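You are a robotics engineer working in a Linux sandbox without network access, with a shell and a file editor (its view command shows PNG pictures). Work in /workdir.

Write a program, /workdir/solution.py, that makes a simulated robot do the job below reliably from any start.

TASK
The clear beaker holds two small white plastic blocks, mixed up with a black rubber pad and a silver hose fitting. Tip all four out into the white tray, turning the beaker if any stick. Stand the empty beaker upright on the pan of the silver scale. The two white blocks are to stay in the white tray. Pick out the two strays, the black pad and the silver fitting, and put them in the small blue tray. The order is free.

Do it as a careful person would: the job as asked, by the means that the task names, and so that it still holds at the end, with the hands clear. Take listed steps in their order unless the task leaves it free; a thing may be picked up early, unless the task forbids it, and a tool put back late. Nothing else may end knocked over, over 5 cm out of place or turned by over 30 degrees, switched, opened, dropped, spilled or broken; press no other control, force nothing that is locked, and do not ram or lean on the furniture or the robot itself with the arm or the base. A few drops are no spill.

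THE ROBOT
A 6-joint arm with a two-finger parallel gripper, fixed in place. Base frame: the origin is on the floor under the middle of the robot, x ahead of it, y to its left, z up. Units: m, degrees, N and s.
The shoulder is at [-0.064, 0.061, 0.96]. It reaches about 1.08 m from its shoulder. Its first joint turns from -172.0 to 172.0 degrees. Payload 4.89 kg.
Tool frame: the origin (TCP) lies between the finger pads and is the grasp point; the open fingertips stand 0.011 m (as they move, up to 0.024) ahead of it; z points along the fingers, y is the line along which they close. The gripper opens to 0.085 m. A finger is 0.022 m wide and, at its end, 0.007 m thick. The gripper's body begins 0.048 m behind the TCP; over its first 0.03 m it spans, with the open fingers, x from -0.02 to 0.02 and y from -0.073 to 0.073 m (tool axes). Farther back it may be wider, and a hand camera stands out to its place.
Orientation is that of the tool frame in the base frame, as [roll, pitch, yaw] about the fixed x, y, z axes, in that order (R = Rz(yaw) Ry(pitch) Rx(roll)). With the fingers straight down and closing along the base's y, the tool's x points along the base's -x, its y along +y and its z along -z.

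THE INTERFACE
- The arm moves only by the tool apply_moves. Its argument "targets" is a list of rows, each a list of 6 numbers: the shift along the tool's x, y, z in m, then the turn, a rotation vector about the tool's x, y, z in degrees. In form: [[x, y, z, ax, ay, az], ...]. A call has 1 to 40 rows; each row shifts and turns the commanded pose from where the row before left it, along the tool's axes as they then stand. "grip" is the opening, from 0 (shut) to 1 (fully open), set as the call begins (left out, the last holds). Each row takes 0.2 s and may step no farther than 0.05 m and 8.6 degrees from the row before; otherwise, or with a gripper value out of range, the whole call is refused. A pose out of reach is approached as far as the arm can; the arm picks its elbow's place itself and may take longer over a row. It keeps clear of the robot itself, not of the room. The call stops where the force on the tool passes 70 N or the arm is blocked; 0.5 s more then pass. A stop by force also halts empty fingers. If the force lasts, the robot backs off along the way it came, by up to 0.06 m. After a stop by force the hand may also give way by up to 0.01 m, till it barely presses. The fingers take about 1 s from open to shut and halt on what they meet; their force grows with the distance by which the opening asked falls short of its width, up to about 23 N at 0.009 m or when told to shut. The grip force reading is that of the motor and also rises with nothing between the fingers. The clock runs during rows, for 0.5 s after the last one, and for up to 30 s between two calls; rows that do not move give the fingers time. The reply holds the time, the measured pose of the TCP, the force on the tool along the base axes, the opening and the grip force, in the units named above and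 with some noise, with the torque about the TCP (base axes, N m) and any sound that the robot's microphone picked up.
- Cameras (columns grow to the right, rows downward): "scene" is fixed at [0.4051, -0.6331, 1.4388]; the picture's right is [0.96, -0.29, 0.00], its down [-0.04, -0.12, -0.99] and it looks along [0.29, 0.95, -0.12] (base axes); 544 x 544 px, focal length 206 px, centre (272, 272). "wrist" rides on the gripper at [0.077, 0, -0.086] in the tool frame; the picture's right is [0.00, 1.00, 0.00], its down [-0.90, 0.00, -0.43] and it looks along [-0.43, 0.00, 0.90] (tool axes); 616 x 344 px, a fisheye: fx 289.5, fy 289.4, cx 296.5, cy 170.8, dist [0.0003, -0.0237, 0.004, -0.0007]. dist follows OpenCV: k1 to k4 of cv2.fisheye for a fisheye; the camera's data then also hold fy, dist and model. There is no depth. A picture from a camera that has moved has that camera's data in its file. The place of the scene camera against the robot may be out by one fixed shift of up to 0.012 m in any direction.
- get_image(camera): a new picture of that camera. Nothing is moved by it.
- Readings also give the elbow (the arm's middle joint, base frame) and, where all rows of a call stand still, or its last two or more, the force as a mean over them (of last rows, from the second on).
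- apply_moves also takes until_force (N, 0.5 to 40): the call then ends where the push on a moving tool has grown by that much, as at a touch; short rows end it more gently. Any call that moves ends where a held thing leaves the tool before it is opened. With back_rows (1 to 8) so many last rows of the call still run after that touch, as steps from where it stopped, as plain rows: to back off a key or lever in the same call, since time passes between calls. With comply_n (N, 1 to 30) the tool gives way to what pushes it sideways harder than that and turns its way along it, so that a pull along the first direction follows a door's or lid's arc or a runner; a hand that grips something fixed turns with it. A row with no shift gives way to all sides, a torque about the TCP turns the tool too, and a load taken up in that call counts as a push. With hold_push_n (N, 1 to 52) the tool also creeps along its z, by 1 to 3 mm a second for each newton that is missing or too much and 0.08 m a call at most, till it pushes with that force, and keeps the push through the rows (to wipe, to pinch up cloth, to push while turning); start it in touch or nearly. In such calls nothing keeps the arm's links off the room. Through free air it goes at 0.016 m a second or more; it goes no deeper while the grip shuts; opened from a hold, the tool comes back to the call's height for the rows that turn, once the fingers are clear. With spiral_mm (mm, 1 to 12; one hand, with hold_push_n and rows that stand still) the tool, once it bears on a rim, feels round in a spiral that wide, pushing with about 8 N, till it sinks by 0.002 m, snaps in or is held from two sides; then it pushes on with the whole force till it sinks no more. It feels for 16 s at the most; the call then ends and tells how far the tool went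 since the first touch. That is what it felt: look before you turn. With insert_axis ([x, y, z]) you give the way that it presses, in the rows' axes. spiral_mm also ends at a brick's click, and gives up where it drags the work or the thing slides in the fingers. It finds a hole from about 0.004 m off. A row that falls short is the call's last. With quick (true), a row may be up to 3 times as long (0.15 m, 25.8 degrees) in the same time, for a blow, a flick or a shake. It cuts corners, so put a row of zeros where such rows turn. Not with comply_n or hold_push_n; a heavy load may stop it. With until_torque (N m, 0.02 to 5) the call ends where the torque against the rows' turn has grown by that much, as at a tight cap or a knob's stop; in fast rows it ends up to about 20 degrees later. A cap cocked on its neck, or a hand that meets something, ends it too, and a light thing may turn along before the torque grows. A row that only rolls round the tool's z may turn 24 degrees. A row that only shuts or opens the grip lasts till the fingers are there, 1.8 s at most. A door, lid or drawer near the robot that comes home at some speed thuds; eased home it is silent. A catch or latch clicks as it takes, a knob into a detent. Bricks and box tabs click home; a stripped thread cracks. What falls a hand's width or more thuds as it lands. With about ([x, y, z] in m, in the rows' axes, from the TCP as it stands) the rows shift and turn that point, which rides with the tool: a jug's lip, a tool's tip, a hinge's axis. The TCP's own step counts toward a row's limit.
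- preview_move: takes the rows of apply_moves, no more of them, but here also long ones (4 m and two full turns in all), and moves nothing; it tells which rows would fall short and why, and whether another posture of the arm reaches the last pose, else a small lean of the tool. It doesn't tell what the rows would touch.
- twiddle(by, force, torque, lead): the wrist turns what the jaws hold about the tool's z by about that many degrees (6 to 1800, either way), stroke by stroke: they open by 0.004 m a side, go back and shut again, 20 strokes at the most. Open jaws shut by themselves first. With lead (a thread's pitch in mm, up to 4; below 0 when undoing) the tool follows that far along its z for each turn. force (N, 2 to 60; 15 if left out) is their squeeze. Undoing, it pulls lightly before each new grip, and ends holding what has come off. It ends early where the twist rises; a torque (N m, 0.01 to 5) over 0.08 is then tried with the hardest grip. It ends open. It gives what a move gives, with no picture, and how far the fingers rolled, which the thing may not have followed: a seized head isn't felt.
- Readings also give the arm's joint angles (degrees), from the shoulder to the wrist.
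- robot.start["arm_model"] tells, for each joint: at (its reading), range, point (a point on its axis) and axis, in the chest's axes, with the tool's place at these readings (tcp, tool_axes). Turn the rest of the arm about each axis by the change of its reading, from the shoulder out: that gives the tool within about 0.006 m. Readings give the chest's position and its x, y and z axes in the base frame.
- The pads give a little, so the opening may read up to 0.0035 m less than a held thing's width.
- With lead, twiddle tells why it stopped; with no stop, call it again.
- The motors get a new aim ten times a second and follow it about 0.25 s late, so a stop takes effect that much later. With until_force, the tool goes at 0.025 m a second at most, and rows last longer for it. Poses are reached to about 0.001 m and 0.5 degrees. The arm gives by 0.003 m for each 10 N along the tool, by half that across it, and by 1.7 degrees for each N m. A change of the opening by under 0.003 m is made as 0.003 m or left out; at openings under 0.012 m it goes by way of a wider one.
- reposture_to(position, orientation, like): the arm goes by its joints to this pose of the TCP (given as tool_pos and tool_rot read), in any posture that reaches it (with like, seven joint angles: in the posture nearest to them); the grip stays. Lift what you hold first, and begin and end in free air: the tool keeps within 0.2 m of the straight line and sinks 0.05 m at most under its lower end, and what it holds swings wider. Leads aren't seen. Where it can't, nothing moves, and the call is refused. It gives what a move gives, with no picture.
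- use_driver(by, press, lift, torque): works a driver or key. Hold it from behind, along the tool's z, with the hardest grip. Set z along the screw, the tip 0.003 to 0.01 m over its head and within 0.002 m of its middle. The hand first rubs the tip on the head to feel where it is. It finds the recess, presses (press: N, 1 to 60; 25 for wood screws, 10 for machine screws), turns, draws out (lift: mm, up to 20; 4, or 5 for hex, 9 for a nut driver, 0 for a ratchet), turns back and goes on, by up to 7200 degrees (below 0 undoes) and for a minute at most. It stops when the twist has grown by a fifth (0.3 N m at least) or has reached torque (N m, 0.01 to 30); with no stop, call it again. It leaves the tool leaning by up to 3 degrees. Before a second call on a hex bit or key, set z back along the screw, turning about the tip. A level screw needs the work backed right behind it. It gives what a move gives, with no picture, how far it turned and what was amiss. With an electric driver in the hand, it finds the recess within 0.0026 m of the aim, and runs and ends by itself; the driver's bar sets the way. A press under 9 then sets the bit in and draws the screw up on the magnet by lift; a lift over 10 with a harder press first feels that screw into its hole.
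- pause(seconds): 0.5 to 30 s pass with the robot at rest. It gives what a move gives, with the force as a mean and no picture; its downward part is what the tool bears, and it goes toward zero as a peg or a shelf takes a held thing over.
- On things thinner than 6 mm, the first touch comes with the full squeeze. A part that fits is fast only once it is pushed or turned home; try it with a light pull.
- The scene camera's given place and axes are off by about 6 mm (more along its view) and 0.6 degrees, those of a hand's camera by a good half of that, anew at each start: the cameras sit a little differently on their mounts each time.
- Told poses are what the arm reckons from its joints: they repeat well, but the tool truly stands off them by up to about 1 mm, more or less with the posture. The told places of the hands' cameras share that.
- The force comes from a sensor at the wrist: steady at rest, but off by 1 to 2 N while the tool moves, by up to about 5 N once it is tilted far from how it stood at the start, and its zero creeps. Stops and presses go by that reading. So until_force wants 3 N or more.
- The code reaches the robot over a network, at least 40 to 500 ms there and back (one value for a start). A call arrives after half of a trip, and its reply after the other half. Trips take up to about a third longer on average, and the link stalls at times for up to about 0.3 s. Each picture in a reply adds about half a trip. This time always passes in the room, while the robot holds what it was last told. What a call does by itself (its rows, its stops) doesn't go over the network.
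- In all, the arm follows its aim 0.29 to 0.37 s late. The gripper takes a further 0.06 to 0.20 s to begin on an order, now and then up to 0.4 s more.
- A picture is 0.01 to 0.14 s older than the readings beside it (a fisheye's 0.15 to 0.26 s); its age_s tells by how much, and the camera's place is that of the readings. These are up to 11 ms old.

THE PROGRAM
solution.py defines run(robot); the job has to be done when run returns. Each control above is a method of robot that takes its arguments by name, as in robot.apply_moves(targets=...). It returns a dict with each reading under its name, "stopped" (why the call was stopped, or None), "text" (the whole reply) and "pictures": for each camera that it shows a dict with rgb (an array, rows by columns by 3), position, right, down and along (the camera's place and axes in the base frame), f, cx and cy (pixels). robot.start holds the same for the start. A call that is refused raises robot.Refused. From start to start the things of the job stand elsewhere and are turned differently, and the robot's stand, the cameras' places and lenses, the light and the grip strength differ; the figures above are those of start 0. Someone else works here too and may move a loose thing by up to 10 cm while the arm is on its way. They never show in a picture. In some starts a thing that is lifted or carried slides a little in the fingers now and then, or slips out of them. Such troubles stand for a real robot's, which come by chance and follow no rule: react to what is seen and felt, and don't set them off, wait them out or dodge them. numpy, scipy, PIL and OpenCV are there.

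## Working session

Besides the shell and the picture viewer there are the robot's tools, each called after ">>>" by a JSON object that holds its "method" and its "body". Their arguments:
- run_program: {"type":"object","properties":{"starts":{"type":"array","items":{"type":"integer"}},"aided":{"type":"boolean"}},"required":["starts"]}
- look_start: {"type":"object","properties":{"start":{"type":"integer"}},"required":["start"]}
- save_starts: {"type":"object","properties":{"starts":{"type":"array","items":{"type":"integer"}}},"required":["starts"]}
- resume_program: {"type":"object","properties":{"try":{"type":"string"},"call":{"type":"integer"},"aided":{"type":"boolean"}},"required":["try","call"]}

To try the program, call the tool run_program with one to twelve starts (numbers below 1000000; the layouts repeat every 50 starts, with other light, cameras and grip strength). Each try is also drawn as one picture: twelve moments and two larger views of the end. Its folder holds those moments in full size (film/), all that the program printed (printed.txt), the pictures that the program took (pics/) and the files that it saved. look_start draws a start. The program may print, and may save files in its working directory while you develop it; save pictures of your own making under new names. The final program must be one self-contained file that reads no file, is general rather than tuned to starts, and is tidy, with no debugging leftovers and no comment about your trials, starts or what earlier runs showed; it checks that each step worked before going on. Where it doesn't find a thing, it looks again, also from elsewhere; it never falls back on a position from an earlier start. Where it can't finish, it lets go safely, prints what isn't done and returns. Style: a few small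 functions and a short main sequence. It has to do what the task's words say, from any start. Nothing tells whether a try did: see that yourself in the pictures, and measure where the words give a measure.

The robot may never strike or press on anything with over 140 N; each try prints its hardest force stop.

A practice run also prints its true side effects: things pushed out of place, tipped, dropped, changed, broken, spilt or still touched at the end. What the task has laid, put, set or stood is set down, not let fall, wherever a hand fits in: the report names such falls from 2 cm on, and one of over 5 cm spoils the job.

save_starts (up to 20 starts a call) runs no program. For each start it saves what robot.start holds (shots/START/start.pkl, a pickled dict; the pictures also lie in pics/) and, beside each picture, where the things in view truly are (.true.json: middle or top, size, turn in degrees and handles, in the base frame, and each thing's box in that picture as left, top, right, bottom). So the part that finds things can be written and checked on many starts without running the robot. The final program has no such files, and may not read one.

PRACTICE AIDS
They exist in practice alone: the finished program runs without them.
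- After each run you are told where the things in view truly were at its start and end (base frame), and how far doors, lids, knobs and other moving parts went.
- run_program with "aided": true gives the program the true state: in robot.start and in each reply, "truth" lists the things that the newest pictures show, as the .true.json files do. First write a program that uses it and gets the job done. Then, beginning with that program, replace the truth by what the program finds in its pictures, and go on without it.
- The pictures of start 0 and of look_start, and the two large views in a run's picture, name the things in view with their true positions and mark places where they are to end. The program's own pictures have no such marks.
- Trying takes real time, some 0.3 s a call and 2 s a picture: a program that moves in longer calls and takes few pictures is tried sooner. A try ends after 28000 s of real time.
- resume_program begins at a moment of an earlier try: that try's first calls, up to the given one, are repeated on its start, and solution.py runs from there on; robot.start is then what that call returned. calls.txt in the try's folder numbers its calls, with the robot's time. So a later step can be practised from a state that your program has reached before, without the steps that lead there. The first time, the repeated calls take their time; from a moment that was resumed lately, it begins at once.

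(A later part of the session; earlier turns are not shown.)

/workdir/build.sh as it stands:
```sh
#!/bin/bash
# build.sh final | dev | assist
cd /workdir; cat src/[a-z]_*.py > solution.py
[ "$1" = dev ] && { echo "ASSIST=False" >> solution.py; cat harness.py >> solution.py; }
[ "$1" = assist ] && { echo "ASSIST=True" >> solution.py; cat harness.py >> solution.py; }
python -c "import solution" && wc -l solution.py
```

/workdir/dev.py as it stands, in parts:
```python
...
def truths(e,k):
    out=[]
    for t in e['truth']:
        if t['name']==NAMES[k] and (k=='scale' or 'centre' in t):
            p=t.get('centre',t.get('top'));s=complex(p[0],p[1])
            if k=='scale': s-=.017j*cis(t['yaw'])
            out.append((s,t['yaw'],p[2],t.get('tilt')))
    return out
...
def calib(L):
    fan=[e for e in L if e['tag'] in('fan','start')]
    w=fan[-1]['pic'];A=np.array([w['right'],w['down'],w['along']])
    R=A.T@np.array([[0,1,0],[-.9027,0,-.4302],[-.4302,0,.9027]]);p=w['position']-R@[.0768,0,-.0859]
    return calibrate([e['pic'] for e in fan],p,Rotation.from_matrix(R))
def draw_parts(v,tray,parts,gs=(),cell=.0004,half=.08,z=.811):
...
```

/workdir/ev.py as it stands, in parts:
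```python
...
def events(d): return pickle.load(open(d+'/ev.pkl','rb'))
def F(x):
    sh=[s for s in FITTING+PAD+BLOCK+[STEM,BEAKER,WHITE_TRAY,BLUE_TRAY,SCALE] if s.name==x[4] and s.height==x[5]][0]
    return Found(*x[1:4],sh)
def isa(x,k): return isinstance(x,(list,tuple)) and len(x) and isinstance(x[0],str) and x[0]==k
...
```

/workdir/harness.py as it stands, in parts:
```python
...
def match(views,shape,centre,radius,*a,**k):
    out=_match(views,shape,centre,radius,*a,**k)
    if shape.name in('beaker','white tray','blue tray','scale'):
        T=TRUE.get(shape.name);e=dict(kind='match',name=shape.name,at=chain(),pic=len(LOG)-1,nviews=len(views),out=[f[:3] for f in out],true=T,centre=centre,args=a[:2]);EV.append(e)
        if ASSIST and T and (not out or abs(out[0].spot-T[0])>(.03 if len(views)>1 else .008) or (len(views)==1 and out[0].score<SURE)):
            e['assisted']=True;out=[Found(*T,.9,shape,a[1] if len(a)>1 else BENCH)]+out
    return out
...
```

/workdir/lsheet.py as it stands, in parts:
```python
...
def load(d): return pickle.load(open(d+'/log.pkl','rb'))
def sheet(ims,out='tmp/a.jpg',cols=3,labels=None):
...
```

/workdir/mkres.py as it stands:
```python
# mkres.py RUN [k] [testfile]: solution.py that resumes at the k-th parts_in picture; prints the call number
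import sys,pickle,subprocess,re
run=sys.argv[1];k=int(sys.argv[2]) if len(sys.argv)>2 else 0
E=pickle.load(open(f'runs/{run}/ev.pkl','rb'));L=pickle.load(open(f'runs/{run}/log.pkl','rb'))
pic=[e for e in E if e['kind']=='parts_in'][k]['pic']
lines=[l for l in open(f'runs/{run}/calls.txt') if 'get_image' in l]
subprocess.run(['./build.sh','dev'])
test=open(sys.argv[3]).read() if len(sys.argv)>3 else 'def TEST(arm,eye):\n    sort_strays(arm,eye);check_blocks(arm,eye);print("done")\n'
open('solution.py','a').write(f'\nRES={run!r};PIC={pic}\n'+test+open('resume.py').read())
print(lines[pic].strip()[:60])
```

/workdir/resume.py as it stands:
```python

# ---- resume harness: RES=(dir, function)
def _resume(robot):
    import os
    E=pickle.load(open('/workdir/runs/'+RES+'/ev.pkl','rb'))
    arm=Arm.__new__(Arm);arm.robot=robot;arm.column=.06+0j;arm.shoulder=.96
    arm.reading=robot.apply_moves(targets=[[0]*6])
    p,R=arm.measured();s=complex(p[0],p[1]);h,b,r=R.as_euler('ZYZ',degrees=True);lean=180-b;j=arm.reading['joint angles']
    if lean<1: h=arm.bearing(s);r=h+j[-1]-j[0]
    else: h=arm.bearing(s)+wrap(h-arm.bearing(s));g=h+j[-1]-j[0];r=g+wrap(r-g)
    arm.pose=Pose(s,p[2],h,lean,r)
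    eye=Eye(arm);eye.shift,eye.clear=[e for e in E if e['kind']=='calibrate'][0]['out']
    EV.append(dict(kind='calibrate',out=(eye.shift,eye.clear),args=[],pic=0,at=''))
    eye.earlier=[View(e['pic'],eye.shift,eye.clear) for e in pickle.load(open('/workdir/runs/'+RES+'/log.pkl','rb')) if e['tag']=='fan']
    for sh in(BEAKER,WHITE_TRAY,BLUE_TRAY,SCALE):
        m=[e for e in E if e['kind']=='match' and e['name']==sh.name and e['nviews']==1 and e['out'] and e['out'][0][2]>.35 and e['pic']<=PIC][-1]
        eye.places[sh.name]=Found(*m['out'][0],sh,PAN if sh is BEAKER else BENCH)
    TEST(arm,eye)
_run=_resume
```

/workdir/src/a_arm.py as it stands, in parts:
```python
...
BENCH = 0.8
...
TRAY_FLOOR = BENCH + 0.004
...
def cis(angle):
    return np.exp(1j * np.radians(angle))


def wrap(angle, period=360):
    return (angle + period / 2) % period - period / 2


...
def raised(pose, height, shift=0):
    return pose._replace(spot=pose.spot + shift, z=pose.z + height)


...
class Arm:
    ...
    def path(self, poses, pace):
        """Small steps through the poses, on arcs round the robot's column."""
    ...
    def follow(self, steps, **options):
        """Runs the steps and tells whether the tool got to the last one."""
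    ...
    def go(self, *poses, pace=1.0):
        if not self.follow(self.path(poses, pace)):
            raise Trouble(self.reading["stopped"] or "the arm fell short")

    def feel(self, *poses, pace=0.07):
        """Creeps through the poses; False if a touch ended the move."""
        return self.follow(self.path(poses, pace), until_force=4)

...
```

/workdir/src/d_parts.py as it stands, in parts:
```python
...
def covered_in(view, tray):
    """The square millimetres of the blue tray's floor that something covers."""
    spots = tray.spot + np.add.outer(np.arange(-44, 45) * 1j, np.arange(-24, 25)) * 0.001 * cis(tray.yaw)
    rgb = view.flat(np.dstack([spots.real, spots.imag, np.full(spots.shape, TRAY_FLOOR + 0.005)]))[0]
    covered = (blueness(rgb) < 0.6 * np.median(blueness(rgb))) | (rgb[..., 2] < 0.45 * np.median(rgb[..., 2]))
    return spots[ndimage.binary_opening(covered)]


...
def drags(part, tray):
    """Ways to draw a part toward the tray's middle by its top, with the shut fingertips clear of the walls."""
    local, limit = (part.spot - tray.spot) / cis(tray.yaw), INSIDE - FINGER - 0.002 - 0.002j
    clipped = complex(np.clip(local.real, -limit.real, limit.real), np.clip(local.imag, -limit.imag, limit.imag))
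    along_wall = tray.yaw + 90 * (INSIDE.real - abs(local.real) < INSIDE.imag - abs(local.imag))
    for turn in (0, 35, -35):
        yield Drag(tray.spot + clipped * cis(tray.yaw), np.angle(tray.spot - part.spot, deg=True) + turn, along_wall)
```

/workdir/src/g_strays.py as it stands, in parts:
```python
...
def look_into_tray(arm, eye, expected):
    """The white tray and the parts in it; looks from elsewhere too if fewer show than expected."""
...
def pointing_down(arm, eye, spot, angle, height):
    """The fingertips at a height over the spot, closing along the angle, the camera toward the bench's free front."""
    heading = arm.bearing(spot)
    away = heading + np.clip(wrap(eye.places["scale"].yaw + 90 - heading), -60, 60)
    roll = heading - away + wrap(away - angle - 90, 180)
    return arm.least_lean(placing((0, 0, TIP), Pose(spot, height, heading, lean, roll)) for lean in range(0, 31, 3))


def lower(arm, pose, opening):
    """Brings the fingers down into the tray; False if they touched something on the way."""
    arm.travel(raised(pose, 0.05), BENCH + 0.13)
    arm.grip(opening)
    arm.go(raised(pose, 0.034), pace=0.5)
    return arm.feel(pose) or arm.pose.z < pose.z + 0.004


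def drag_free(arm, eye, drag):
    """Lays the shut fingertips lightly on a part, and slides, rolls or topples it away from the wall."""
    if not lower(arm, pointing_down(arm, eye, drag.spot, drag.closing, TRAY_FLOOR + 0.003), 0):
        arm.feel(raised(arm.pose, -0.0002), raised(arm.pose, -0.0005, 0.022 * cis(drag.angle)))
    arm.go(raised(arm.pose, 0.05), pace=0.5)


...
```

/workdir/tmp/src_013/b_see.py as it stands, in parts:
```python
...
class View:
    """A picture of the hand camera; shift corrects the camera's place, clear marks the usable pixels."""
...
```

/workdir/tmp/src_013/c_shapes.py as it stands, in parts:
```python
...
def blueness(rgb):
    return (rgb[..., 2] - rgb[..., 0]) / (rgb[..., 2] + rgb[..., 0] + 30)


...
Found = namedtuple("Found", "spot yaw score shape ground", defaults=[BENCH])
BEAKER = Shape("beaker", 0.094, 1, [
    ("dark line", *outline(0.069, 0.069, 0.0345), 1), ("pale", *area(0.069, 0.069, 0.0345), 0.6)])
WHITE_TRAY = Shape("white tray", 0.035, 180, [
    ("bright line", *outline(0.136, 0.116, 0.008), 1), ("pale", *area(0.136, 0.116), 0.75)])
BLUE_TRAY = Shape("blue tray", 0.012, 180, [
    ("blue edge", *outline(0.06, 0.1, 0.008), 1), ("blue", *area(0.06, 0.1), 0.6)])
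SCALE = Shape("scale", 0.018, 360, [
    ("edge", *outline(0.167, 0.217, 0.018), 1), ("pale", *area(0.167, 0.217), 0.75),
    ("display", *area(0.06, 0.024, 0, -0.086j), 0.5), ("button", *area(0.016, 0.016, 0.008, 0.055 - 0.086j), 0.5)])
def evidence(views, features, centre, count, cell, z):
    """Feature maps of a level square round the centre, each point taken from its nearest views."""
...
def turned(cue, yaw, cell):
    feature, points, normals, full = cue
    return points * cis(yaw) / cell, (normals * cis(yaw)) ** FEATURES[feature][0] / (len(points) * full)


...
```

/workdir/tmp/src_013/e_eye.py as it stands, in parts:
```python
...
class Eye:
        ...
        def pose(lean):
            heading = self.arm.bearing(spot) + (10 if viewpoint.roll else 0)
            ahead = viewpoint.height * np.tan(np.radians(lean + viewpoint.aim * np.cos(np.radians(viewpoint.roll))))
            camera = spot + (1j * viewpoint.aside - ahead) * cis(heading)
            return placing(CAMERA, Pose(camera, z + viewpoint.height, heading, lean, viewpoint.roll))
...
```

>>> {"method": "resume_program", "body": {"try": "013_start0", "call": 117}}

```text
start 0: the program ran to its end; ended at 475 s after 83 calls; force stops 0; side effects: none; picture: runs/015_start0/film.png
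truly, at the start (base frame, m): lab beaker middle [0.37, 0.375, 0.847], turned 14.0 degrees; weighing tray middle [0.636, 0.187, 0.817], turned -90.0 degrees; bench scale pan top [0.528, 0.57, 0.818], turned -45.0 degrees; weighing tray top [0.636, 0.187, 0.804], turned -90.0 degrees; spacer tray middle [0.871, -0.007, 0.807], turned -43.0 degrees; parts bin middle [-0.092, 0.785, 1.093], turned 135.0 degrees
truly, at the end (base frame, m): weighing tray middle [0.636, 0.188, 0.817], turned -90.0 degrees; guide block middle [0.593, 0.224, 0.813], turned 150.0 degrees; weighing tray top [0.636, 0.188, 0.804], turned -90.0 degrees; spare clamp pad middle [0.89, 0.011, 0.809], turned 104.0 degrees; spacer tray middle [0.868, -0.001, 0.807], turned -42.0 degrees; hose fitting middle [0.852, -0.018, 0.811], turned 99.0 degrees; start button middle [0.925, 0.143, 0.86], slid to -0.0 (shut 0.0, open 0.004); reset button middle [0.884, 0.184, 0.86], slid to -0.0 (shut 0.0, open 0.004); emergency stop button middle [0.965, 0.194, 0.878], slid to 0.0 (shut 0.0, open 0.008); mode dial middle [0.849, 0.255, 0.864], turned to 0.0 degrees (shut 0.0, open 120.0); plug-in relay middle [1.061, 0.007, 0.81], turned 135.0 degrees; relay tray middle [1.089, 0.0, 0.809], turned 135.0 degrees; tester power switch middle [0.8, 0.303, 0.864], turned to 60.0 degrees (shut 0.0, open 60.0); plug-in relay middle [1.117, -0.007, 0.81], turned 135.0 degrees; empty-socket board middle [1.209, -0.12, 0.81], turned 135.0 degrees
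truly, parts that move: start button slides from 0 (shut) to 4 (open) mm: -0 at the start, -0 to -0 on the way, -0 at the end; reset button slides from 0 (shut) to 4 (open) mm: -0 at the start, -0 to -0 on the way, -0 at the end; emergency stop button slides from 0 (shut) to 8 (open) mm: 0 at the start, 0 to 0 on the way, 0 at the end; mode dial turns from 0 (shut) to 120 (open) degrees: 0 at the start, 0 to 0 on the way, 0 at the end; tester power switch turns from 0 (shut) to 60 (open) degrees: 60 at the start, 60 to 60 on the way, 60 at the end; print button slides from 0 (shut) to 4 (open) mm: -0 at the start, -0 to -0 on the way, -0 at the end; printer switch turns from 0 (shut) to 60 (open) degrees: 60 at the start, 60 to 60 on the way, 60 at the end; alcohol dispenser dish slides from 0 (shut) to 12 (open) mm: -0 at the start, -0 to -0 on the way, -0 at the end
Traceback (most recent call last):
  File "solution.py", line 928, in run
    try: _run(_Robot(robot))
         ~~~~^^^^^^^^^^^^^^^
  File "solution.py", line 960, in _resume
    TEST(arm,eye)
    ~~~~^^^^^^^^^
  File "solution.py", line 942, in TEST
    sort_strays(arm,eye);check_blocks(arm,eye);print("done")
    ~~~~~~~~~~~^^^^^^^^^
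  File "solution.py", line 820, in sort_strays
    strays = [part for part in parts if part.shape.name in left] or [find_lost(eye, left)]
                                                                     ~~~~~~~~~^^^^^^^^^^^
  File "solution.py", line 908, in _g
    try: e['out']=out=f(*a,**k)
                      ~^^^^^^^^
  File "solution.py", line 728, in find_lost
    raise Trouble(f"the {' and the '.join(names)} did not show")
<run_path>.Trouble: the pad did not show
```

```bash
cd /workdir && python ev.py p runs/015_start0 | cut -c1-420; python - <<'E'
from ev import *
for e in events('runs/015_start0'):
    if e['kind']=='move' and 'drag' in e['at']: print(e['opt'],e['tool_pos'],e['ft_force'],(e['stopped'] or '')[:50])
E
```

```text
== runs/015_start0

  parts pic0 fitting7:0.82 block17:0.95 block17:0.91;
  parts pic1 fitting7:0.88 block17:0.94 block17:0.90;
  parts pic2 fitting7:0.68 block17:0.92 block17:0.89;  drag_free drag ;   #15 t311 TEST/sort_strays/drag_free/lower/feel/follow {'until_force': 4} z0.8414 w0.0 f[0.1 0.  0.6] stopped in row 12: the force on the tool changed by as much 

  parts pic3 fitting7:0.88 block17:0.96 block17:0.92;
  parts pic4 fitting7:0.73 block17:0.94 block17:0.91;
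  parts pic5 fitting7:0.51 block17:0.93 block17:0.87;  drag_free drag ;   #31 t356 TEST/sort_strays/drag_free/lower/feel/follow {'until_force': 4} z0.8415 w0.0 f[-0.2 -0.1  0.6] stopped in row 12: the force on the tool changed by as much 

  parts pic6 fitting7:0.94 block17:0.95 block17:0.93;
  parts pic7 fitting7:0.91 block17:0.94 block17:0.89;
  parts pic8 fitting7:0.82 block17:0.92 block17:0.90;  pick fitting merit3.2 w15 o24 14.1;  covered_in 228;   #55 t420 TEST/sort_strays/move_to_blue/set_down/feel/follow {'until_force': 4} z0.8412 w14.1 f[ 0.5  0.  -0.1] stopped in row 11: the force on the tool changed by as much 
  covered_in 478;
  parts pic11 block17:0.95 block17:0.90;
  parts pic12 block17:0.96 block17:0.88;
  parts pic13 block17:0.91 block17:0.87;  find_lost Trouble the pad did not show;
{} [0.6795, 0.1468, 0.8811] [0.2, -0.4, 0.2] 
{'grip': 0.0} [0.6785, 0.147, 0.8811] [0.3, -0.5, -0.6] 
{} [0.679, 0.1471, 0.8644] [0.3, -0.5, 0.2] 
{'until_force': 4} [0.6787, 0.1471, 0.8414] [0.1, 0.0, 0.6] stopped in row 12: the force on the tool changed b
{'until_force': 4} [0.6633, 0.1615, 0.8418] [1.0, -0.8, 0.0] 
{} [0.662, 0.1619, 0.8903] [0.1, -0.2, -0.4] 
{} [0.6767, 0.1517, 0.88] [0.7, 0.0, 0.3] 
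{'grip': 0.0} [0.6765, 0.1516, 0.88] [0.2, -0.2, -0.1] 
{} [0.6773, 0.1501, 0.8646] [0.5, 0.0, -0.3] 
{'until_force': 4} [0.6773, 0.1513, 0.8415] [-0.2, -0.1, 0.6] stopped in row 12: the force on the tool changed b
{'until_force': 4} [0.6613, 0.1655, 0.8415] [0.6, -0.8, -0.4] 
{} [0.6604, 0.1658, 0.8906] [0.5, 0.1, -1.0] 
```

View /workdir/tmp/a.jpg

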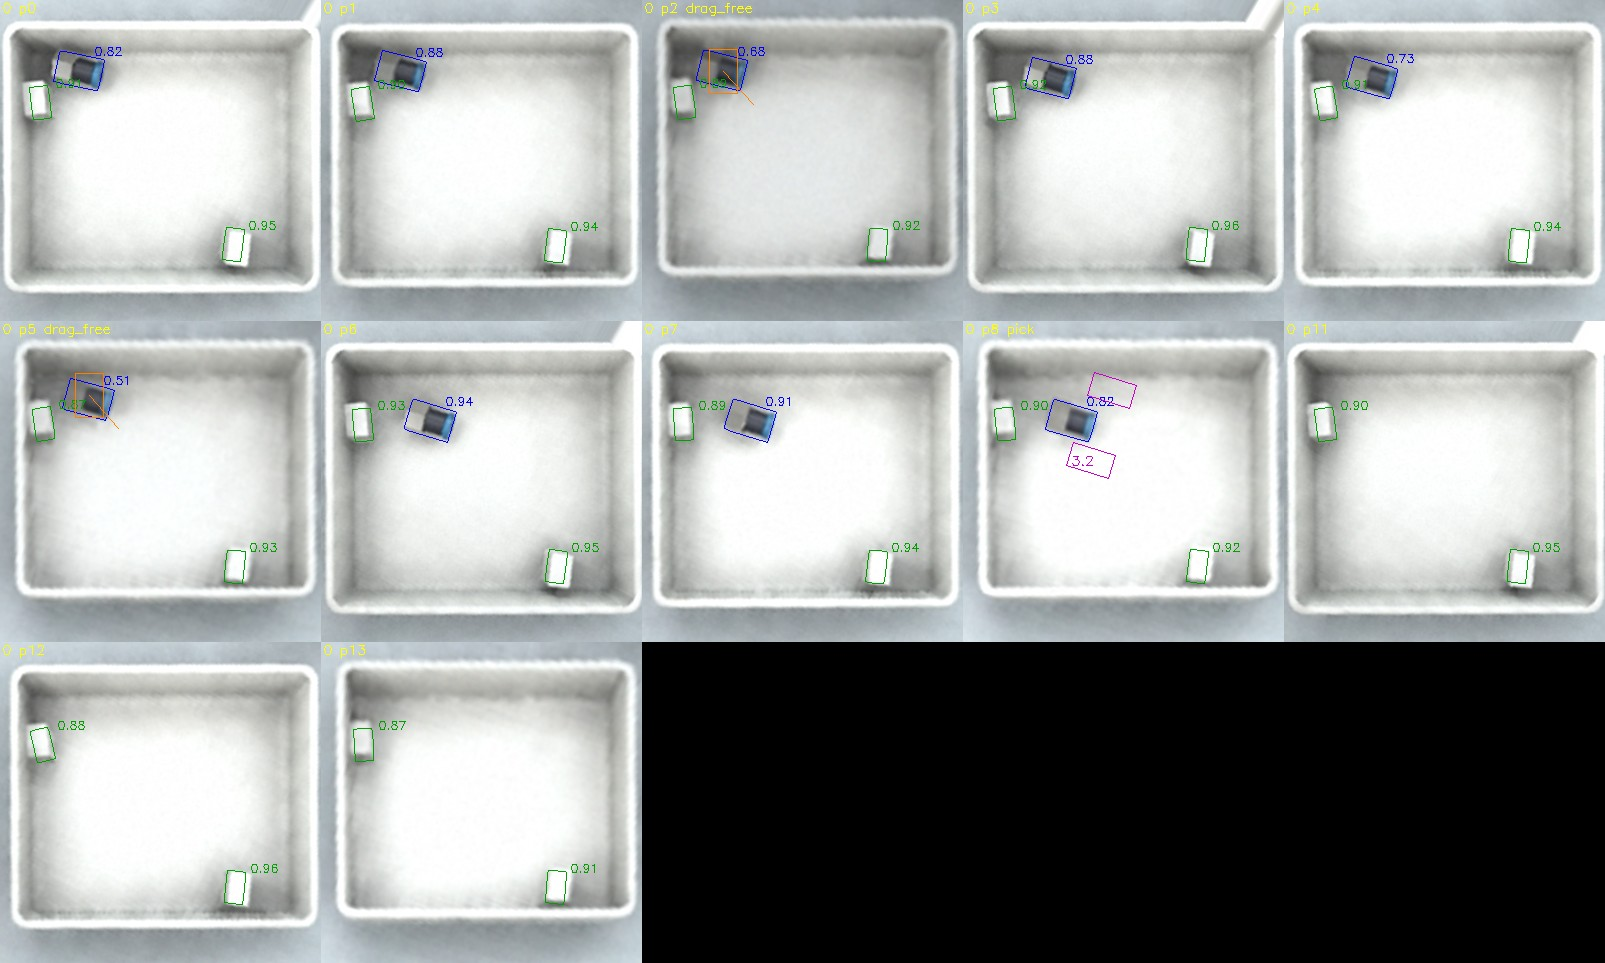

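```bash
cd /workdir && cat > test_drag.py <<'E'
def TEST(arm,eye):
    def see():
        tray,parts=look_into_tray(arm,eye,1);return tray,[p for p in parts if p.shape.name=='fitting'][0]
    tray,f=see()
    for push,off in((1,0),(2,0),(1,'side'),(2,'side'),(1,0),(4,0),(1,'side'),(2,'side')):
        to=np.angle(tray.spot-f.spot,deg=True)
        a=to+wrap(f.yaw+(90 if off else 0)-to,180)
        if not lower(arm,pointing_down(arm,eye,f.spot,a+90,TRAY_FLOOR+.003),0):
            z=arm.pose.z
            arm.follow(arm.path([raised(arm.pose,0,.022*cis(a))],.07),hold_push_n=push)
            dz=arm.reading['tool_pos'][2]-z
        arm.go(raised(arm.pose,.05),pace=.5)
        t2,f2=see();d=((f2.spot-t2.spot)-(f.spot-tray.spot))/cis(a)
        print(f"push {push} {off} rel {d.real*1000:.0f},{d.imag*1000:.0f} tray {abs(t2.spot-tray.spot)*1000:.0f} dz {dz*1000:.1f}");tray,f=t2,f2
E
python mkres.py 008_start7 0 test_drag.py
```

```text
938 solution.py
69 171.4 s get_image
```

>>> {"method": "resume_program", "body": {"try": "008_start7", "call": 69}}

```text
start 7: the program ran to its end; ended at 441 s after 93 calls; force stops 0; side effects: none; picture: runs/016_start7/film.png
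truly, at the start (base frame, m): lab beaker middle [0.741, 0.163, 0.847], turned -50.0 degrees; weighing tray middle [0.871, -0.158, 0.817], turned -51.0 degrees; bench scale pan top [0.575, 0.547, 0.818], turned -45.0 degrees; weighing tray top [0.871, -0.158, 0.804], turned -51.0 degrees; spacer tray middle [0.996, -0.281, 0.807], turned -83.0 degrees
truly, at the end (base frame, m): lab beaker middle [0.573, 0.543, 0.865], turned -17.0 degrees; weighing tray middle [0.873, -0.157, 0.817], turned -50.0 degrees; bench scale pan top [0.575, 0.547, 0.818], turned -45.0 degrees; guide block middle [0.837, -0.153, 0.812], turned -150.0 degrees; weighing tray top [0.873, -0.157, 0.804], turned -50.0 degrees; guide block middle [0.823, -0.131, 0.813], turned 10.0 degrees; spare clamp pad middle [0.895, -0.205, 0.809], turned -175.0 degrees; spacer tray middle [0.996, -0.281, 0.807], turned -83.0 degrees; hose fitting middle [0.859, -0.139, 0.811], turned 143.0 degrees; start button middle [0.96, 0.107, 0.86], slid to -0.0 (shut 0.0, open 0.004); plug-in relay middle [1.096, -0.028, 0.81], turned 135.0 degrees; reset button middle [0.919, 0.148, 0.86], slid to -0.0 (shut 0.0, open 0.004); relay tray middle [1.124, -0.035, 0.809], turned 135.0 degrees; plug-in relay middle [1.153, -0.042, 0.81], turned 135.0 degrees; emergency stop button middle [1.001, 0.159, 0.878], slid to 0.0 (shut 0.0, open 0.008); empty-socket board middle [1.245, -0.156, 0.81], turned 135.0 degrees
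truly, parts that move: bench scale tare button slides from 0 (shut) to 2 (open) mm: -0 at the start, -0 to -0 on the way, -0 at the end; start button slides from 0 (shut) to 4 (open) mm: -0 at the start, -0 to -0 on the way, -0 at the end; reset button slides from 0 (shut) to 4 (open) mm: -0 at the start, -0 to -0 on the way, -0 at the end; printer switch turns from 0 (shut) to 60 (open) degrees: 60 at the start, 60 to 60 on the way, 60 at the end; print button slides from 0 (shut) to 4 (open) mm: -0 at the start, -0 to -0 on the way, -0 at the end; alcohol dispenser dish slides from 0 (shut) to 12 (open) mm: -0 at the start, -0 to -0 on the way, -0 at the end; tester power switch turns from 0 (shut) to 60 (open) degrees: 60 at the start, 60 to 60 on the way, 60 at the end; emergency stop button slides from 0 (shut) to 8 (open) mm: 0 at the start, 0 to 0 on the way, 0 at the end
push 1 0 rel 3,1 tray 1 dz -0.2
push 2 0 rel 4,0 tray 2 dz 0.3
push 1 side rel 8,-0 tray 0 dz 0.5
push 2 side rel 22,-1 tray 0 dz 0.1
push 1 0 rel 15,0 tray 0 dz 0.0
push 4 0 rel 22,-1 tray 0 dz -0.1
push 1 side rel 14,-0 tray 0 dz 0.0
push 2 side rel 22,0 tray 0 dz 0.2
```

```bash
cd /workdir && python - <<'E'
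def sub(f,a,b,n=1):
    s=open(f).read();assert s.count(a)>=1,(f,a);open(f,'w').write(s.replace(a,b) if n==0 else s.replace(a,b,n))
sub('src/g_strays.py','arm.feel(raised(arm.pose, -0.0002), raised(arm.pose, -0.0005, 0.022 * cis(drag.angle)))','arm.follow(arm.path([raised(arm.pose, 0, 0.022 * cis(drag.angle))], 0.07), hold_push_n=2)')
sub('src/d_parts.py','(0, 35, -35)','(0, 45, -45)')
E
python mkres.py 013_start19 1
```

```text
938 solution.py
81 196.4 s get_image
```

>>> {"method": "resume_program", "body": {"try": "013_start19", "call": 81}}

```text
start 19: the program ran to its end; ended at 394 s after 76 calls; force stops 0; side effects: reset key was pressed out of turn; reset key is still touched; picture: runs/017_start19/film.png
truly, at the start (base frame, m): lab beaker middle [0.435, 0.228, 0.847], turned 121.0 degrees; weighing tray middle [0.795, -0.078, 0.817], turned -55.0 degrees; bench scale pan top [0.607, 0.508, 0.818], turned -45.0 degrees; weighing tray top [0.795, -0.078, 0.804], turned -55.0 degrees; spacer tray middle [0.96, -0.014, 0.807], turned -141.0 degrees; parts bin middle [-0.021, 0.714, 1.093], turned 135.0 degrees
truly, at the end (base frame, m): weighing tray middle [0.795, -0.078, 0.817], turned -55.0 degrees; weighing tray top [0.795, -0.078, 0.804], turned -55.0 degrees; guide block middle [0.855, -0.1, 0.812], turned 148.0 degrees; spare clamp pad middle [0.98, -0.03, 0.809], turned -88.0 degrees; spacer tray middle [0.96, -0.014, 0.807], turned -141.0 degrees; hose fitting middle [0.952, 0.004, 0.815], turned 129.0 degrees; reset button middle [0.955, 0.113, 0.857], slid to 0.0027 (shut 0.0, open 0.004); start button middle [0.996, 0.072, 0.86], slid to -0.0 (shut 0.0, open 0.004); mode dial middle [0.919, 0.184, 0.864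], turned to 0.0 degrees (shut 0.0, open 120.0); emergency stop button middle [1.036, 0.124, 0.878], slid to 0.0 (shut 0.0, open 0.008); tester power switch middle [0.871, 0.232, 0.864], turned to 60.0 degrees (shut 0.0, open 60.0); plug-in relay middle [1.131, -0.064, 0.81], turned 135.0 degrees; relay tray middle [1.16, -0.071, 0.809], turned 135.0 degrees; plug-in relay middle [1.188, -0.078, 0.81], turned 135.0 degrees; rubber stamp middle [1.237, 0.247, 0.839], turned -55.0 degrees; label roll middle [0.861, 0.415, 0.833], turned 135.0 degrees
truly, parts that move: bench scale tare button slides from 0 (shut) to 2 (open) mm: -0 at the start, -0 to -0 on the way, -0 at the end; emergency stop button slides from 0 (shut) to 8 (open) mm: 0 at the start, 0 to 0 on the way, 0 at the end; mode dial turns from 0 (shut) to 120 (open) degrees: 0 at the start, 0 to 0 on the way, 0 at the end; tester power switch turns from 0 (shut) to 60 (open) degrees: 60 at the start, 60 to 60 on the way, 60 at the end; print button slides from 0 (shut) to 4 (open) mm: -0 at the start, -0 to -0 on the way, -0 at the end; printer switch turns from 0 (shut) to 60 (open) degrees: 60 at the start, 60 to 60 on the way, 60 at the end; alcohol dispenser dish slides from 0 (shut) to 12 (open) mm: -0 at the start, -0 to -0 on the way, -0 at the end; reset button slides from 0 (shut) to 4 (open) mm: -0 at the start, -0 to 2.7 on the way, 2.7 at the end
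trouble: the arm fell short
Traceback (most recent call last):
  File "solution.py", line 828, in sort_strays
    action(arm, eye, move, *args)
    ~~~~~~^^^^^^^^^^^^^^^^^^^^^^^
  File "solution.py", line 780, in move_to_blue
    taken = pick(arm, eye, grip)
  File "solution.py", line 908, in _g
    try: e['out']=out=f(*a,**k)
                      ~^^^^^^^^
  File "solution.py", line 756, in pick
    if not lower(arm, low, grip.opening):
           ~~~~~^^^^^^^^^^^^^^^^^^^^^^^^
  File "solution.py", line 743, in lower
    arm.go(raised(pose, 0.034), pace=0.5)
    ~~~~~~^^^^^^^^^^^^^^^^^^^^^^^^^^^^^^^
  File "solution.py", line 122, in go
    raise Trouble(self.reading["stopped"] or "the arm fell short")
<run_path>.Trouble: the arm fell short

During handling of the above exception, another exception occurred:

Traceback (most recent call last):
  File "solution.py", line 928, in run
    try: _run(_Robot(robot))
         ~~~~^^^^^^^^^^^^^^^
  File "solution.py", line 960, in _resume
    TEST(arm,eye)
    ~~~~^^^^^^^^^
  File "solution.py", line 942, in TEST
    sort_strays(arm,eye);check_blocks(arm,eye);print("done")
    ~~~~~~~~~~~^^^^^^^^^
  File "solution.py", line 830, in sort_strays
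    let_go(arm, eye)
    ~~~~~~^^^^^^^^^^
  File "solution.py", line 925, in let_go
    _let_go(arm,eye)
    ~~~~~~~^^^^^^^^^
  File "solution.py", line 549, in let_go
    arm.go(raised(arm.pose, 0.08))
    ~~~~~~^^^^^^^^^^^^^^^^^^^^^^^^
  File "solution.py", line 122, in go
    raise Trouble(self.reading["stopped"] or "the arm fell short")
<run_path>.Trouble: stopped in row 3: the held thing left the tool; the commanded pose is now the measured one
```

```bash
cd /workdir && python mkres.py 013_start18 1
```

```text
938 solution.py
79 200.1 s get_image
```

```bash
cd /workdir && python ev.py p runs/017_start19 | cut -c1-300; python - <<'E'
from ev import *
for e in events('runs/017_start19')[-22:]:
    if e['kind']=='move': print(e['n'],e['at'][17:],e['rows'],e['opt'],e['tool_pos'],e['tool_rot'],e['joint angles'],e['width'],e['ft_force'],(e['stopped'] or '')[:50])
    elif e['kind'] in('find_lost','pick'): print(e['kind'],e['args'],e['out'])
E
ls runs/017_start19/film | tail -4
```

```text
== runs/017_start19

  parts pic0 fitting23:0.81 pad6:0.95 block17:0.97 block17:0.95;  pick pad merit5.5 w14 o23 14.3;  covered_in 0;  covered_in 228;
  parts pic3 fitting23:0.83 block17:0.97 block17:0.94;  drag_free drag ;   #30 t267 TEST/sort_strays/drag_free/lower/feel/follow {'until_force': 4} z0.8507 w0.0 f[ 0.3 -0.1  0.6] stopped in row 9: the force on the tool changed by as much a

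  parts pic4 fitting23:0.91 block17:0.97 block17:0.95;  pick fitting merit4.5 w16 o25 14.3;  covered_in 226;  covered_in 243;
  parts pic7 block17:0.97 block17:0.96;
  parts pic8 block17:0.97 block17:0.93;
  parts pic9 block17:0.96 block17:0.95;  find_lost ('Found', np.complex128(0.9601659904933241+0.12935644298049134j), np.float64(-0.00020741135920535753), np.float64(0.8073006438730408), 'fitting', 0.023);  pick fitting merit5.4 w15 o24 Trouble the arm fell short;  trouble the arm fell short;   #76 t
58 attempts/look_into_tray/locate/look/travel/go/follow 5 {} [0.7332, -0.0824, 0.9645] [179.8, -25.1, 3.7] [-22.2, 19.5, 0.0, 103.8, 146.3, 79.5, 156.3] 0.0847 [-0.2, 2.7, -0.5] 
59 attempts/look_into_tray/locate/look/view/picture 1 {} [0.7331, -0.0823, 0.9644] [179.8, -25.1, 3.7] [-22.2, 19.6, 0.0, 103.8, 146.3, 79.5, 156.3] 0.0847 [-0.7, 2.6, -0.4] 
61 attempts/look_into_tray/locate/look/travel/go/follow 32 {} [0.7683, -0.0752, 1.0689] [-179.9, 0.0, 174.2] [-16.9, 29.4, 0.0, 63.5, 92.8, 90.1, -11.0] 0.0847 [0.3, 0.2, -0.3] 
62 attempts/look_into_tray/locate/look/view/picture 1 {} [0.7683, -0.0752, 1.0688] [180.0, -0.1, 174.1] [-16.9, 29.4, 0.0, 63.5, 92.8, 90.0, -11.0] 0.0847 [0.5, 0.1, -0.5] 
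find_lost [] ('Found', np.complex128(0.9601659904933241+0.12935644298049134j), np.float64(-0.00020741135920535753), np.float64(0.8073006438730408), 'fitting', 0.023)
64 find_lost/look/travel/go/follow 33 {} [0.7322, -0.084, 0.9298] [180.0, -25.0, 3.6] [-22.4, 22.3, 0.0, 105.9, 151.0, 79.3, 156.2] 0.0847 [-0.7, 2.3, -0.3] 
65 find_lost/look/view/picture 1 {} [0.7322, -0.0841, 0.9297] [180.0, -25.0, 3.6] [-22.4, 22.3, 0.0, 106.0, 151.0, 79.3, 156.1] 0.0847 [-0.5, 2.6, -0.1] 
67 find_lost/look/travel/go/follow 8 {} [0.815, -0.0542, 0.9301] [-179.9, -25.1, 6.9] [-17.7, 31.4, 0.0, 91.5, 145.9, 79.7, 157.6] 0.0847 [-0.7, 2.7, -0.3] 
68 find_lost/look/view/picture 1 {} [0.815, -0.0544, 0.93] [-179.8, -25.1, 6.8] [-17.7, 31.4, 0.0, 91.5, 146.0, 79.7, 157.6] 0.0847 [-0.6, 2.5, -0.2] 
70 find_lost/look/travel/go/follow 8 {} [0.8978, -0.024, 0.9297] [179.8, -24.8, 9.1] [-13.5, 41.3, 0.0, 74.2, 138.7, 80.9, 159.3] 0.0847 [-0.5, 1.9, -0.4] 
71 find_lost/look/view/picture 1 {} [0.8977, -0.0241, 0.9297] [179.8, -24.8, 9.1] [-13.5, 41.3, 0.0, 74.2, 138.7, 80.9, 159.3] 0.0847 [-0.6, 2.1, -0.6] 
pick [('Grip', np.float64(0.0053500000000000015), np.complex128(0.9601659904933241+0.12935644298049134j), np.float64(89.9997925886408), np.float64(0.014999999999999987), np.float64(0.023999999999999987), 0.002, ('Found', np.complex128(0.9601659904933241+0.12935644298049134j), np.float64(-0.00020741135920535753), np.float64(0.8073006438730408), 'fitting', 0.023))] Trouble the arm fell short
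73 move_to_blue/pick/lower/travel/go/follow 30 {} [0.958, 0.1292, 0.8762] [179.2, 5.9, -179.9] [-0.5, 64.1, 0.0, 31.7, 101.7, 89.1, -0.6] 0.0847 [0.1, 0.8, -0.7] 
74 move_to_blue/pick/lower/grip 1 {'grip': 0.2823529411764704} [0.9576, 0.1177, 0.8793] [-179.8, 6.1, 179.8] [-1.0, 63.6, 0.0, 32.3, 102.0, 90.1, -0.7] 0.0292 [-1.9, -22.0, 5.7] 
75 move_to_blue/pick/lower/go/follow 2 {} [0.9579, 0.1194, 0.8788] [-179.0, 6.2, 179.7] [-0.6, 64.1, 0.0, 31.5, 101.7, 91.1, -0.3] 0.0326 [-7.9, -42.9, 35.4] 
76 let_go/let_go/go/follow 3 {} [0.9571, 0.1207, 0.8894] [178.2, 4.9, -179.9] [-1.4, 64.3, 0.0, 29.0, 98.2, 88.1, -1.5] 0.0241 [-0.7, 1.4, 1.1] stopped in row 3: the held thing left the tool; th
08_228s.png
09_282s.png
10_332s.png
11_394s.png
```

```bash
cd /workdir && cat > t_blue.py <<'E'
from ev import *
ims=[];lab=[]
for d in sys.argv[1:]:
    E=events(d);L=load(d);cal=[e for e in E if e['kind']=='calibrate'][0]['out']
    for e in E:
        if e['kind']=='covered_in' and 'move_to_blue' not in e['at']:
            tray=F([x for x in e['args'] if isa(x,'Found')][0]);v=View(L[e['pic']]['pic'],*cal)
            im=draw_parts(v,tray,[],cell=.0005,half=.06,z=.809);c=covered_in(v,tray)
            q=(c-tray.spot)/cis(tray.yaw)/.0005
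            m=np.zeros(im.shape[:2],np.uint8);m[np.int32(q.imag.round()+120),np.int32(q.real.round()+120)]=1;m=cv2.dilate(m,np.ones((2,2)))
            cv2.drawContours(im,cv2.findContours(m,1,1)[0],-1,(255,0,0),1)
            ims.append(im[:,40:200]);lab.append(f"{d[5:8]}/{d.split('start')[1]} {len(c)}")
sheet(ims,'tmp/a.jpg',10,lab)
E
python t_blue.py runs/017_start19 runs/013_start{2,3,15,17} runs/010_start{8,12,10} runs/015_start0
```

```text
(no output)
```

View /workdir/tmp/a.jpg

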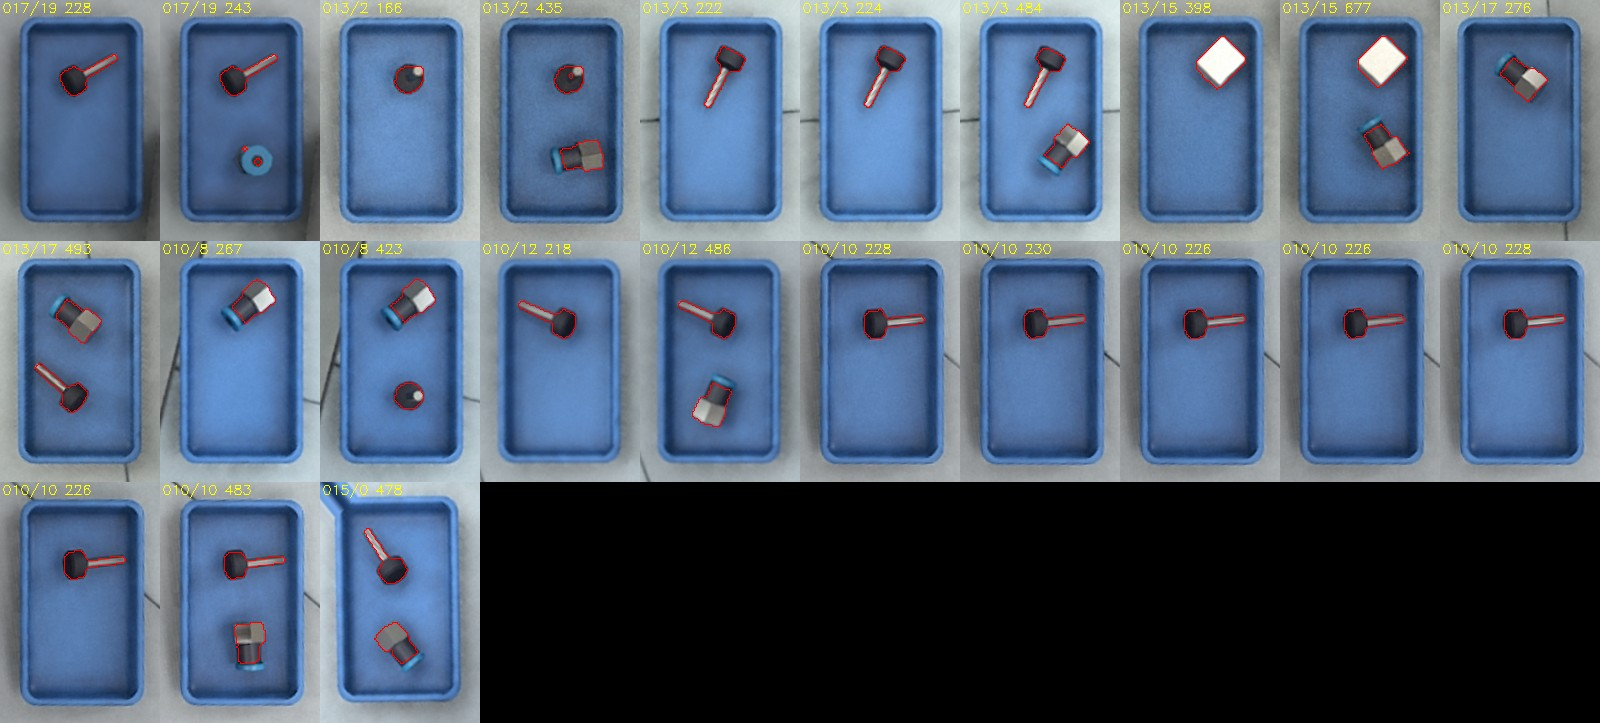

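```bash
cd /workdir && python - <<'E'
def sub(f,a,b,n=1):
    s=open(f).read();assert s.count(a)>=1,(f,a);open(f,'w').write(s.replace(a,b) if n==0 else s.replace(a,b,n))
sub('src/d_parts.py','''    covered = (blueness(rgb) < 0.6 * np.median(blueness(rgb))) | (rgb[..., 2] < 0.45 * np.median(rgb[..., 2]))
    return spots[ndimage.binary_opening(covered)]''','''    red, green, blue = np.moveaxis(rgb, -1, 0)
    grey, dark = blueness(rgb) < 0.6 * np.median(blueness(rgb)), blue < 0.45 * np.median(blue)
    teal = (green - red) / (abs(blue - red) + 1)
    return spots[ndimage.binary_opening(grey | dark | (teal > np.median(teal) + 0.15))]''')
E
cat > t_blue2.py <<'E'
from ev import *
for d in sorted(glob.glob('runs/00[78]_*')+glob.glob('runs/01[03]_*')+glob.glob('runs/017*')):
    E=events(d);L=load(d);cal=[e for e in E if e['kind']=='calibrate'][0]['out'];o=[]
    for e in E:
        if e['kind']=='match' and e['name']=='blue tray' and e['nviews']==1 and e['out'] and e['out'][0][2]>.45:
            o.append(len(covered_in(View(L[e['pic']]['pic'],*cal),Found(*e['out'][0],BLUE_TRAY))))
    print(d[5:],*o[:12],end=' | ')
E
python t_blue2.py; cat t_survey2.py; python - <<'E'
from ev import *
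L=load('runs/013_start4');E=events('runs/013_start4')
P=[L[k]['pic']['rgb'] for k in(2,3,4,9)];sheet(P,'tmp/a.jpg',2)
E
```

```text
007_start0 0 0 198 | 007_start20 0 0 204 199 485 | 008_start1 0 | 008_start13 0 0 298 466 501 | 008_start16 0 142 328 341 528 | 008_start22 0 | 008_start24 0 0 150 148 441 | 008_start30 0 0 307 296 495 | 008_start36 0 0 149 153 440 | 008_start5 0 | 008_start7 0 | 008_start9 0 0 205 206 512 | 010_start10 0 0 228 230 226 226 228 226 224 518 | 010_start11 0 | 010_start12 0 0 218 218 516 | 010_start13 0 | 010_start14 0 0 245 | 010_start22 0 0 0 0 0 0 210 | 010_start6 0 0 191 191 191 195 191 194 190 192 191 190 | 010_start8 0 0 280 296 451 | 013_start0 0 42 225 226 225 | 013_start15 0 0 398 408 714 | 013_start17 0 0 317 314 538 | 013_start18 0 0 0 | 013_start19 0 0 229 229 | 013_start2 0 0 166 164 478 | 013_start3 0 0 222 224 218 519 | 013_start4 0 | 017_start19 0 228 226 423 | from dev import *
cv2.setNumThreads(1)
names=sys.argv[1].split(',')
for d in sys.argv[2:]:
    L=load(d);sh,clear=calib(L)
    views=[View(e['pic'],sh,clear) for e in L if e['tag']=='fan']
    o=f'{d[-7:]} ';t0=time.time()
    for shape in (BEAKER,WHITE_TRAY,BLUE_TRAY,SCALE):
        if shape.name[:2] not in names: continue
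        c=match(views,shape,.06+0j,1.12,.003)
        T=truth(L,shape.name)[0]
        good=[(x.score,abs(x.spot-T)) for x in c if abs(x.spot-T)<.03]+[(0,0)];bad=[x for x in c if abs(x.spot-T)>=.03]
        o+=f'| {shape.name[:2]} e{good[0][1]*1000:.0f} s{good[0][0]:.2f} f{bad[0].score:.2f} r{abs(bad[0].spot-.06):.2f} '
    print(o,round(time.time()-t0),flush=True)
```

View /workdir/tmp/a.jpg

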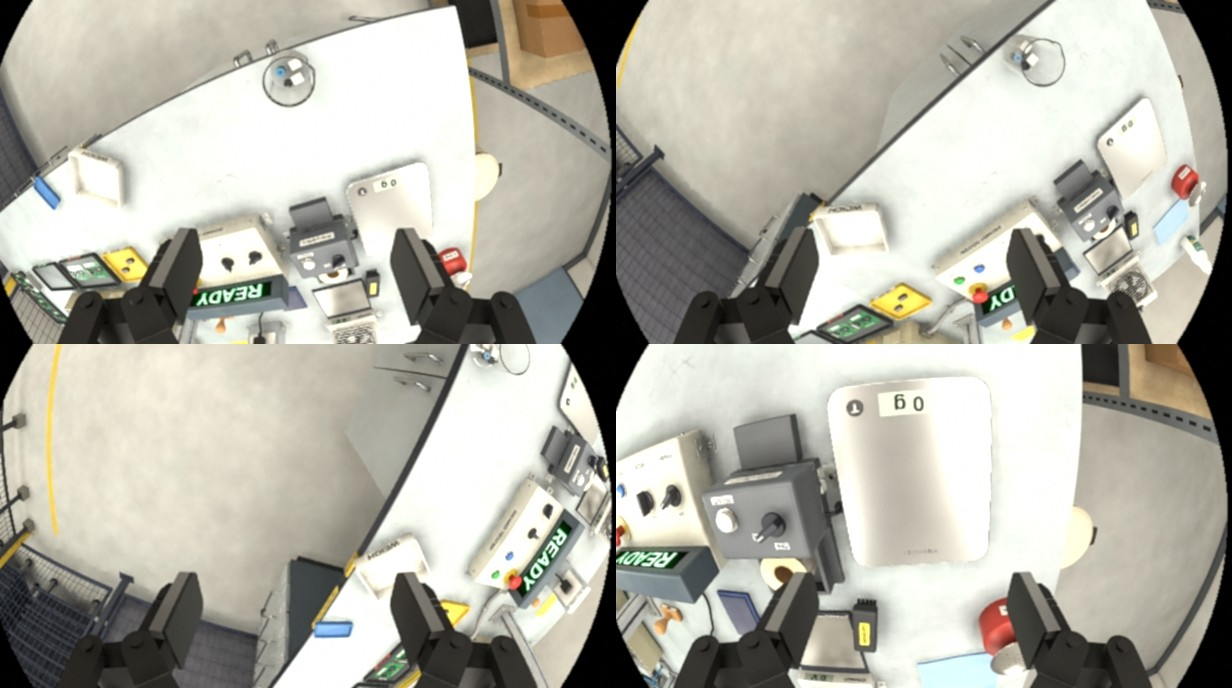

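```bash
cd /workdir && cat > t_cues.py <<'E'
from ev import *
import json
R={}
for k in range(40):
    for f in glob.glob(f'shots/{k}/pics/*.true.json'):
        j=json.load(open(f));j=j if isinstance(j,list) else j.get('things',j)
        for n in('beaker','white tray','blue tray','scale'):
            t=truths(dict(truth=j),n)
            if t: R.setdefault(n,{})[k]=t[0]
pickle.dump(R,open('tmp/layouts.pkl','wb'))
if __name__=='__main__':
  for n,v in R.items():
    s=np.array([t[0]-.06 for t in v.values()]);print(n,len(s),'r',abs(s).min().round(2),abs(s).max().round(2),'az',np.sort(np.angle(s,deg=True).round())[[0,1,2,-3,-2,-1]])
  def cues(views,shape,spot,yaw,cell):
    f=match(views,shape,spot,.02,cell);f=f[0];size=max(abs(c[1]).max() for c in shape.cues);m=int(size/cell)+3
    sp,maps=evidence(views,{c[0] for c in shape.cues},f.spot,m,cell,BENCH+shape.height);o=[]
    for c in shape.cues:
        off,w=turned(c,f.yaw,cell);o.append(f"{c[0]}:{np.vdot(w,ndimage.map_coordinates(maps[c[0]],[m+off.imag,m+off.real],order=1)).real:.2f}")
    return round(f.score,2),o
  d='runs/013_start4';L=load(d);cal=[e for e in events(d) if e['kind']=='calibrate'][0]['out'];V=[View(e['pic'],*cal) for e in L]
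  for sh in(WHITE_TRAY,SCALE): print(sh.name,cues(V[:7],sh,*R[sh.name][4][:2],.003))
  print(cues([V[9]],SCALE,*R['scale'][4][:2],.0015))
E
python t_cues.py
```

```text
beaker 40 r 0.37 0.7 az [-43.   2.   6.  40.  48.  50.]
white tray 40 r 0.52 0.83 az [-75. -31. -11.  15.  17.  18.]
blue tray 40 r 0.67 1.04 az [-88. -49. -19.   2.   4.   6.]
scale 40 r 0.66 0.85 az [-23.  24.  40.  53.  56.  64.]
white tray (np.float64(0.21), ['bright line:0.20', 'pale:1.33'])
scale (np.float64(0.55), ['edge:0.70', 'pale:1.33', 'display:0.78', 'button:1.59'])
(np.float64(0.42), ['edge:0.75', 'pale:1.33', 'display:0.56', 'button:1.71'])
```

```bash
cd /workdir && cat > t_survey3.py <<'E'
from ev import *
import os
cv2.setNumThreads(1)
R=pickle.load(open('tmp/layouts.pkl','rb'))
def fans():
    if not os.path.exists('tmp/fans.pkl'):
        o={}
        for d in sorted(glob.glob('runs/006_*')+glob.glob('runs/008_*')+glob.glob('runs/010_*')+glob.glob('runs/013_*')):
            L=load(d);o[int(d.split('start')[1])]=([e['pic'] for e in L if e['tag']=='fan'][:7],calib(L))
        pickle.dump(o,open('tmp/fans.pkl','wb'))
    return pickle.load(open('tmp/fans.pkl','rb'))
REACH={'beaker':.8,'white tray':.92,'blue tray':1.1,'scale':.95}
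def bench(shape,keys=None):
    o=[]
    for k,(P,cal) in fans().items():
        if keys and k not in keys: continue
        c=match([View(p,*cal) for p in P],shape,.06+0j,REACH[shape.name],.003,BENCH,lambda s:s.real>-.05);T=R[shape.name][k%50][0]
        g=[x.score for x in c if abs(x.spot-T)<.03]+[0];b=[x.score for x in c if abs(x.spot-T)>=.03]+[0]
        o.append(f'{k}:{g[0]*100:.0f}/{b[0]*100:.0f}')
    print(shape.name,*o,flush=True)
if __name__=='__main__':
    for s in (BEAKER,WHITE_TRAY,BLUE_TRAY,SCALE):
        if s.name[:2] in sys.argv[1]: bench(s)
E
python -c "
from t_survey3 import *
print(len(fans()))"; time (python t_survey3.py sc & python t_survey3.py be,wh,bl; wait)
```

```text
25
beaker 0:76/28 13:69/31 16:78/22 2:62/29 20:45/30 22:67/30 3:74/25 4:68/27 1:70/30 24:71/34 30:69/27 36:83/25 5:69/34 7:59/33 9:71/26 10:72/28 11:71/31 12:59/32 14:72/30 6:66/29 8:71/35 15:71/25 17:69/29 18:74/29 19:69/26
white tray 0:62/22 13:43/20 16:73/23 2:41/21 20:42/19 22:72/21 3:57/20 4:21/20 1:71/24 24:71/23 30:66/22 36:58/22 5:74/27 7:39/18 9:33/22 10:75/21 11:60/21 12:65/22 14:54/19 6:64/21 8:73/23 15:66/24 17:81/22 18:70/23 19:59/23
blue tray 0:96/3 13:82/2 16:95/2 2:78/3 20:88/3 22:93/3 3:92/6 4:90/3 1:92/42 24:93/4 30:81/8 36:85/3 5:92/4 7:93/3 9:94/3 10:85/2 11:89/3 12:91/2 14:89/1 6:96/6 8:92/5 15:91/3 17:91/3 18:94/3 19:91/7
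scale 0:77/34 13:81/47 16:84/39 2:69/40 20:67/47 22:81/54 3:73/33 4:55/42 1:80/46 24:80/46 30:77/40 36:81/46 5:79/43 7:72/40 9:73/36 10:86/47 11:71/43 12:82/40 14:75/44 6:71/36 8:69/45 15:77/45 17:75/48 18:86/45 19:70/41
real	6m38.327s
user	9m47.597s
sys	0m4.885s
```

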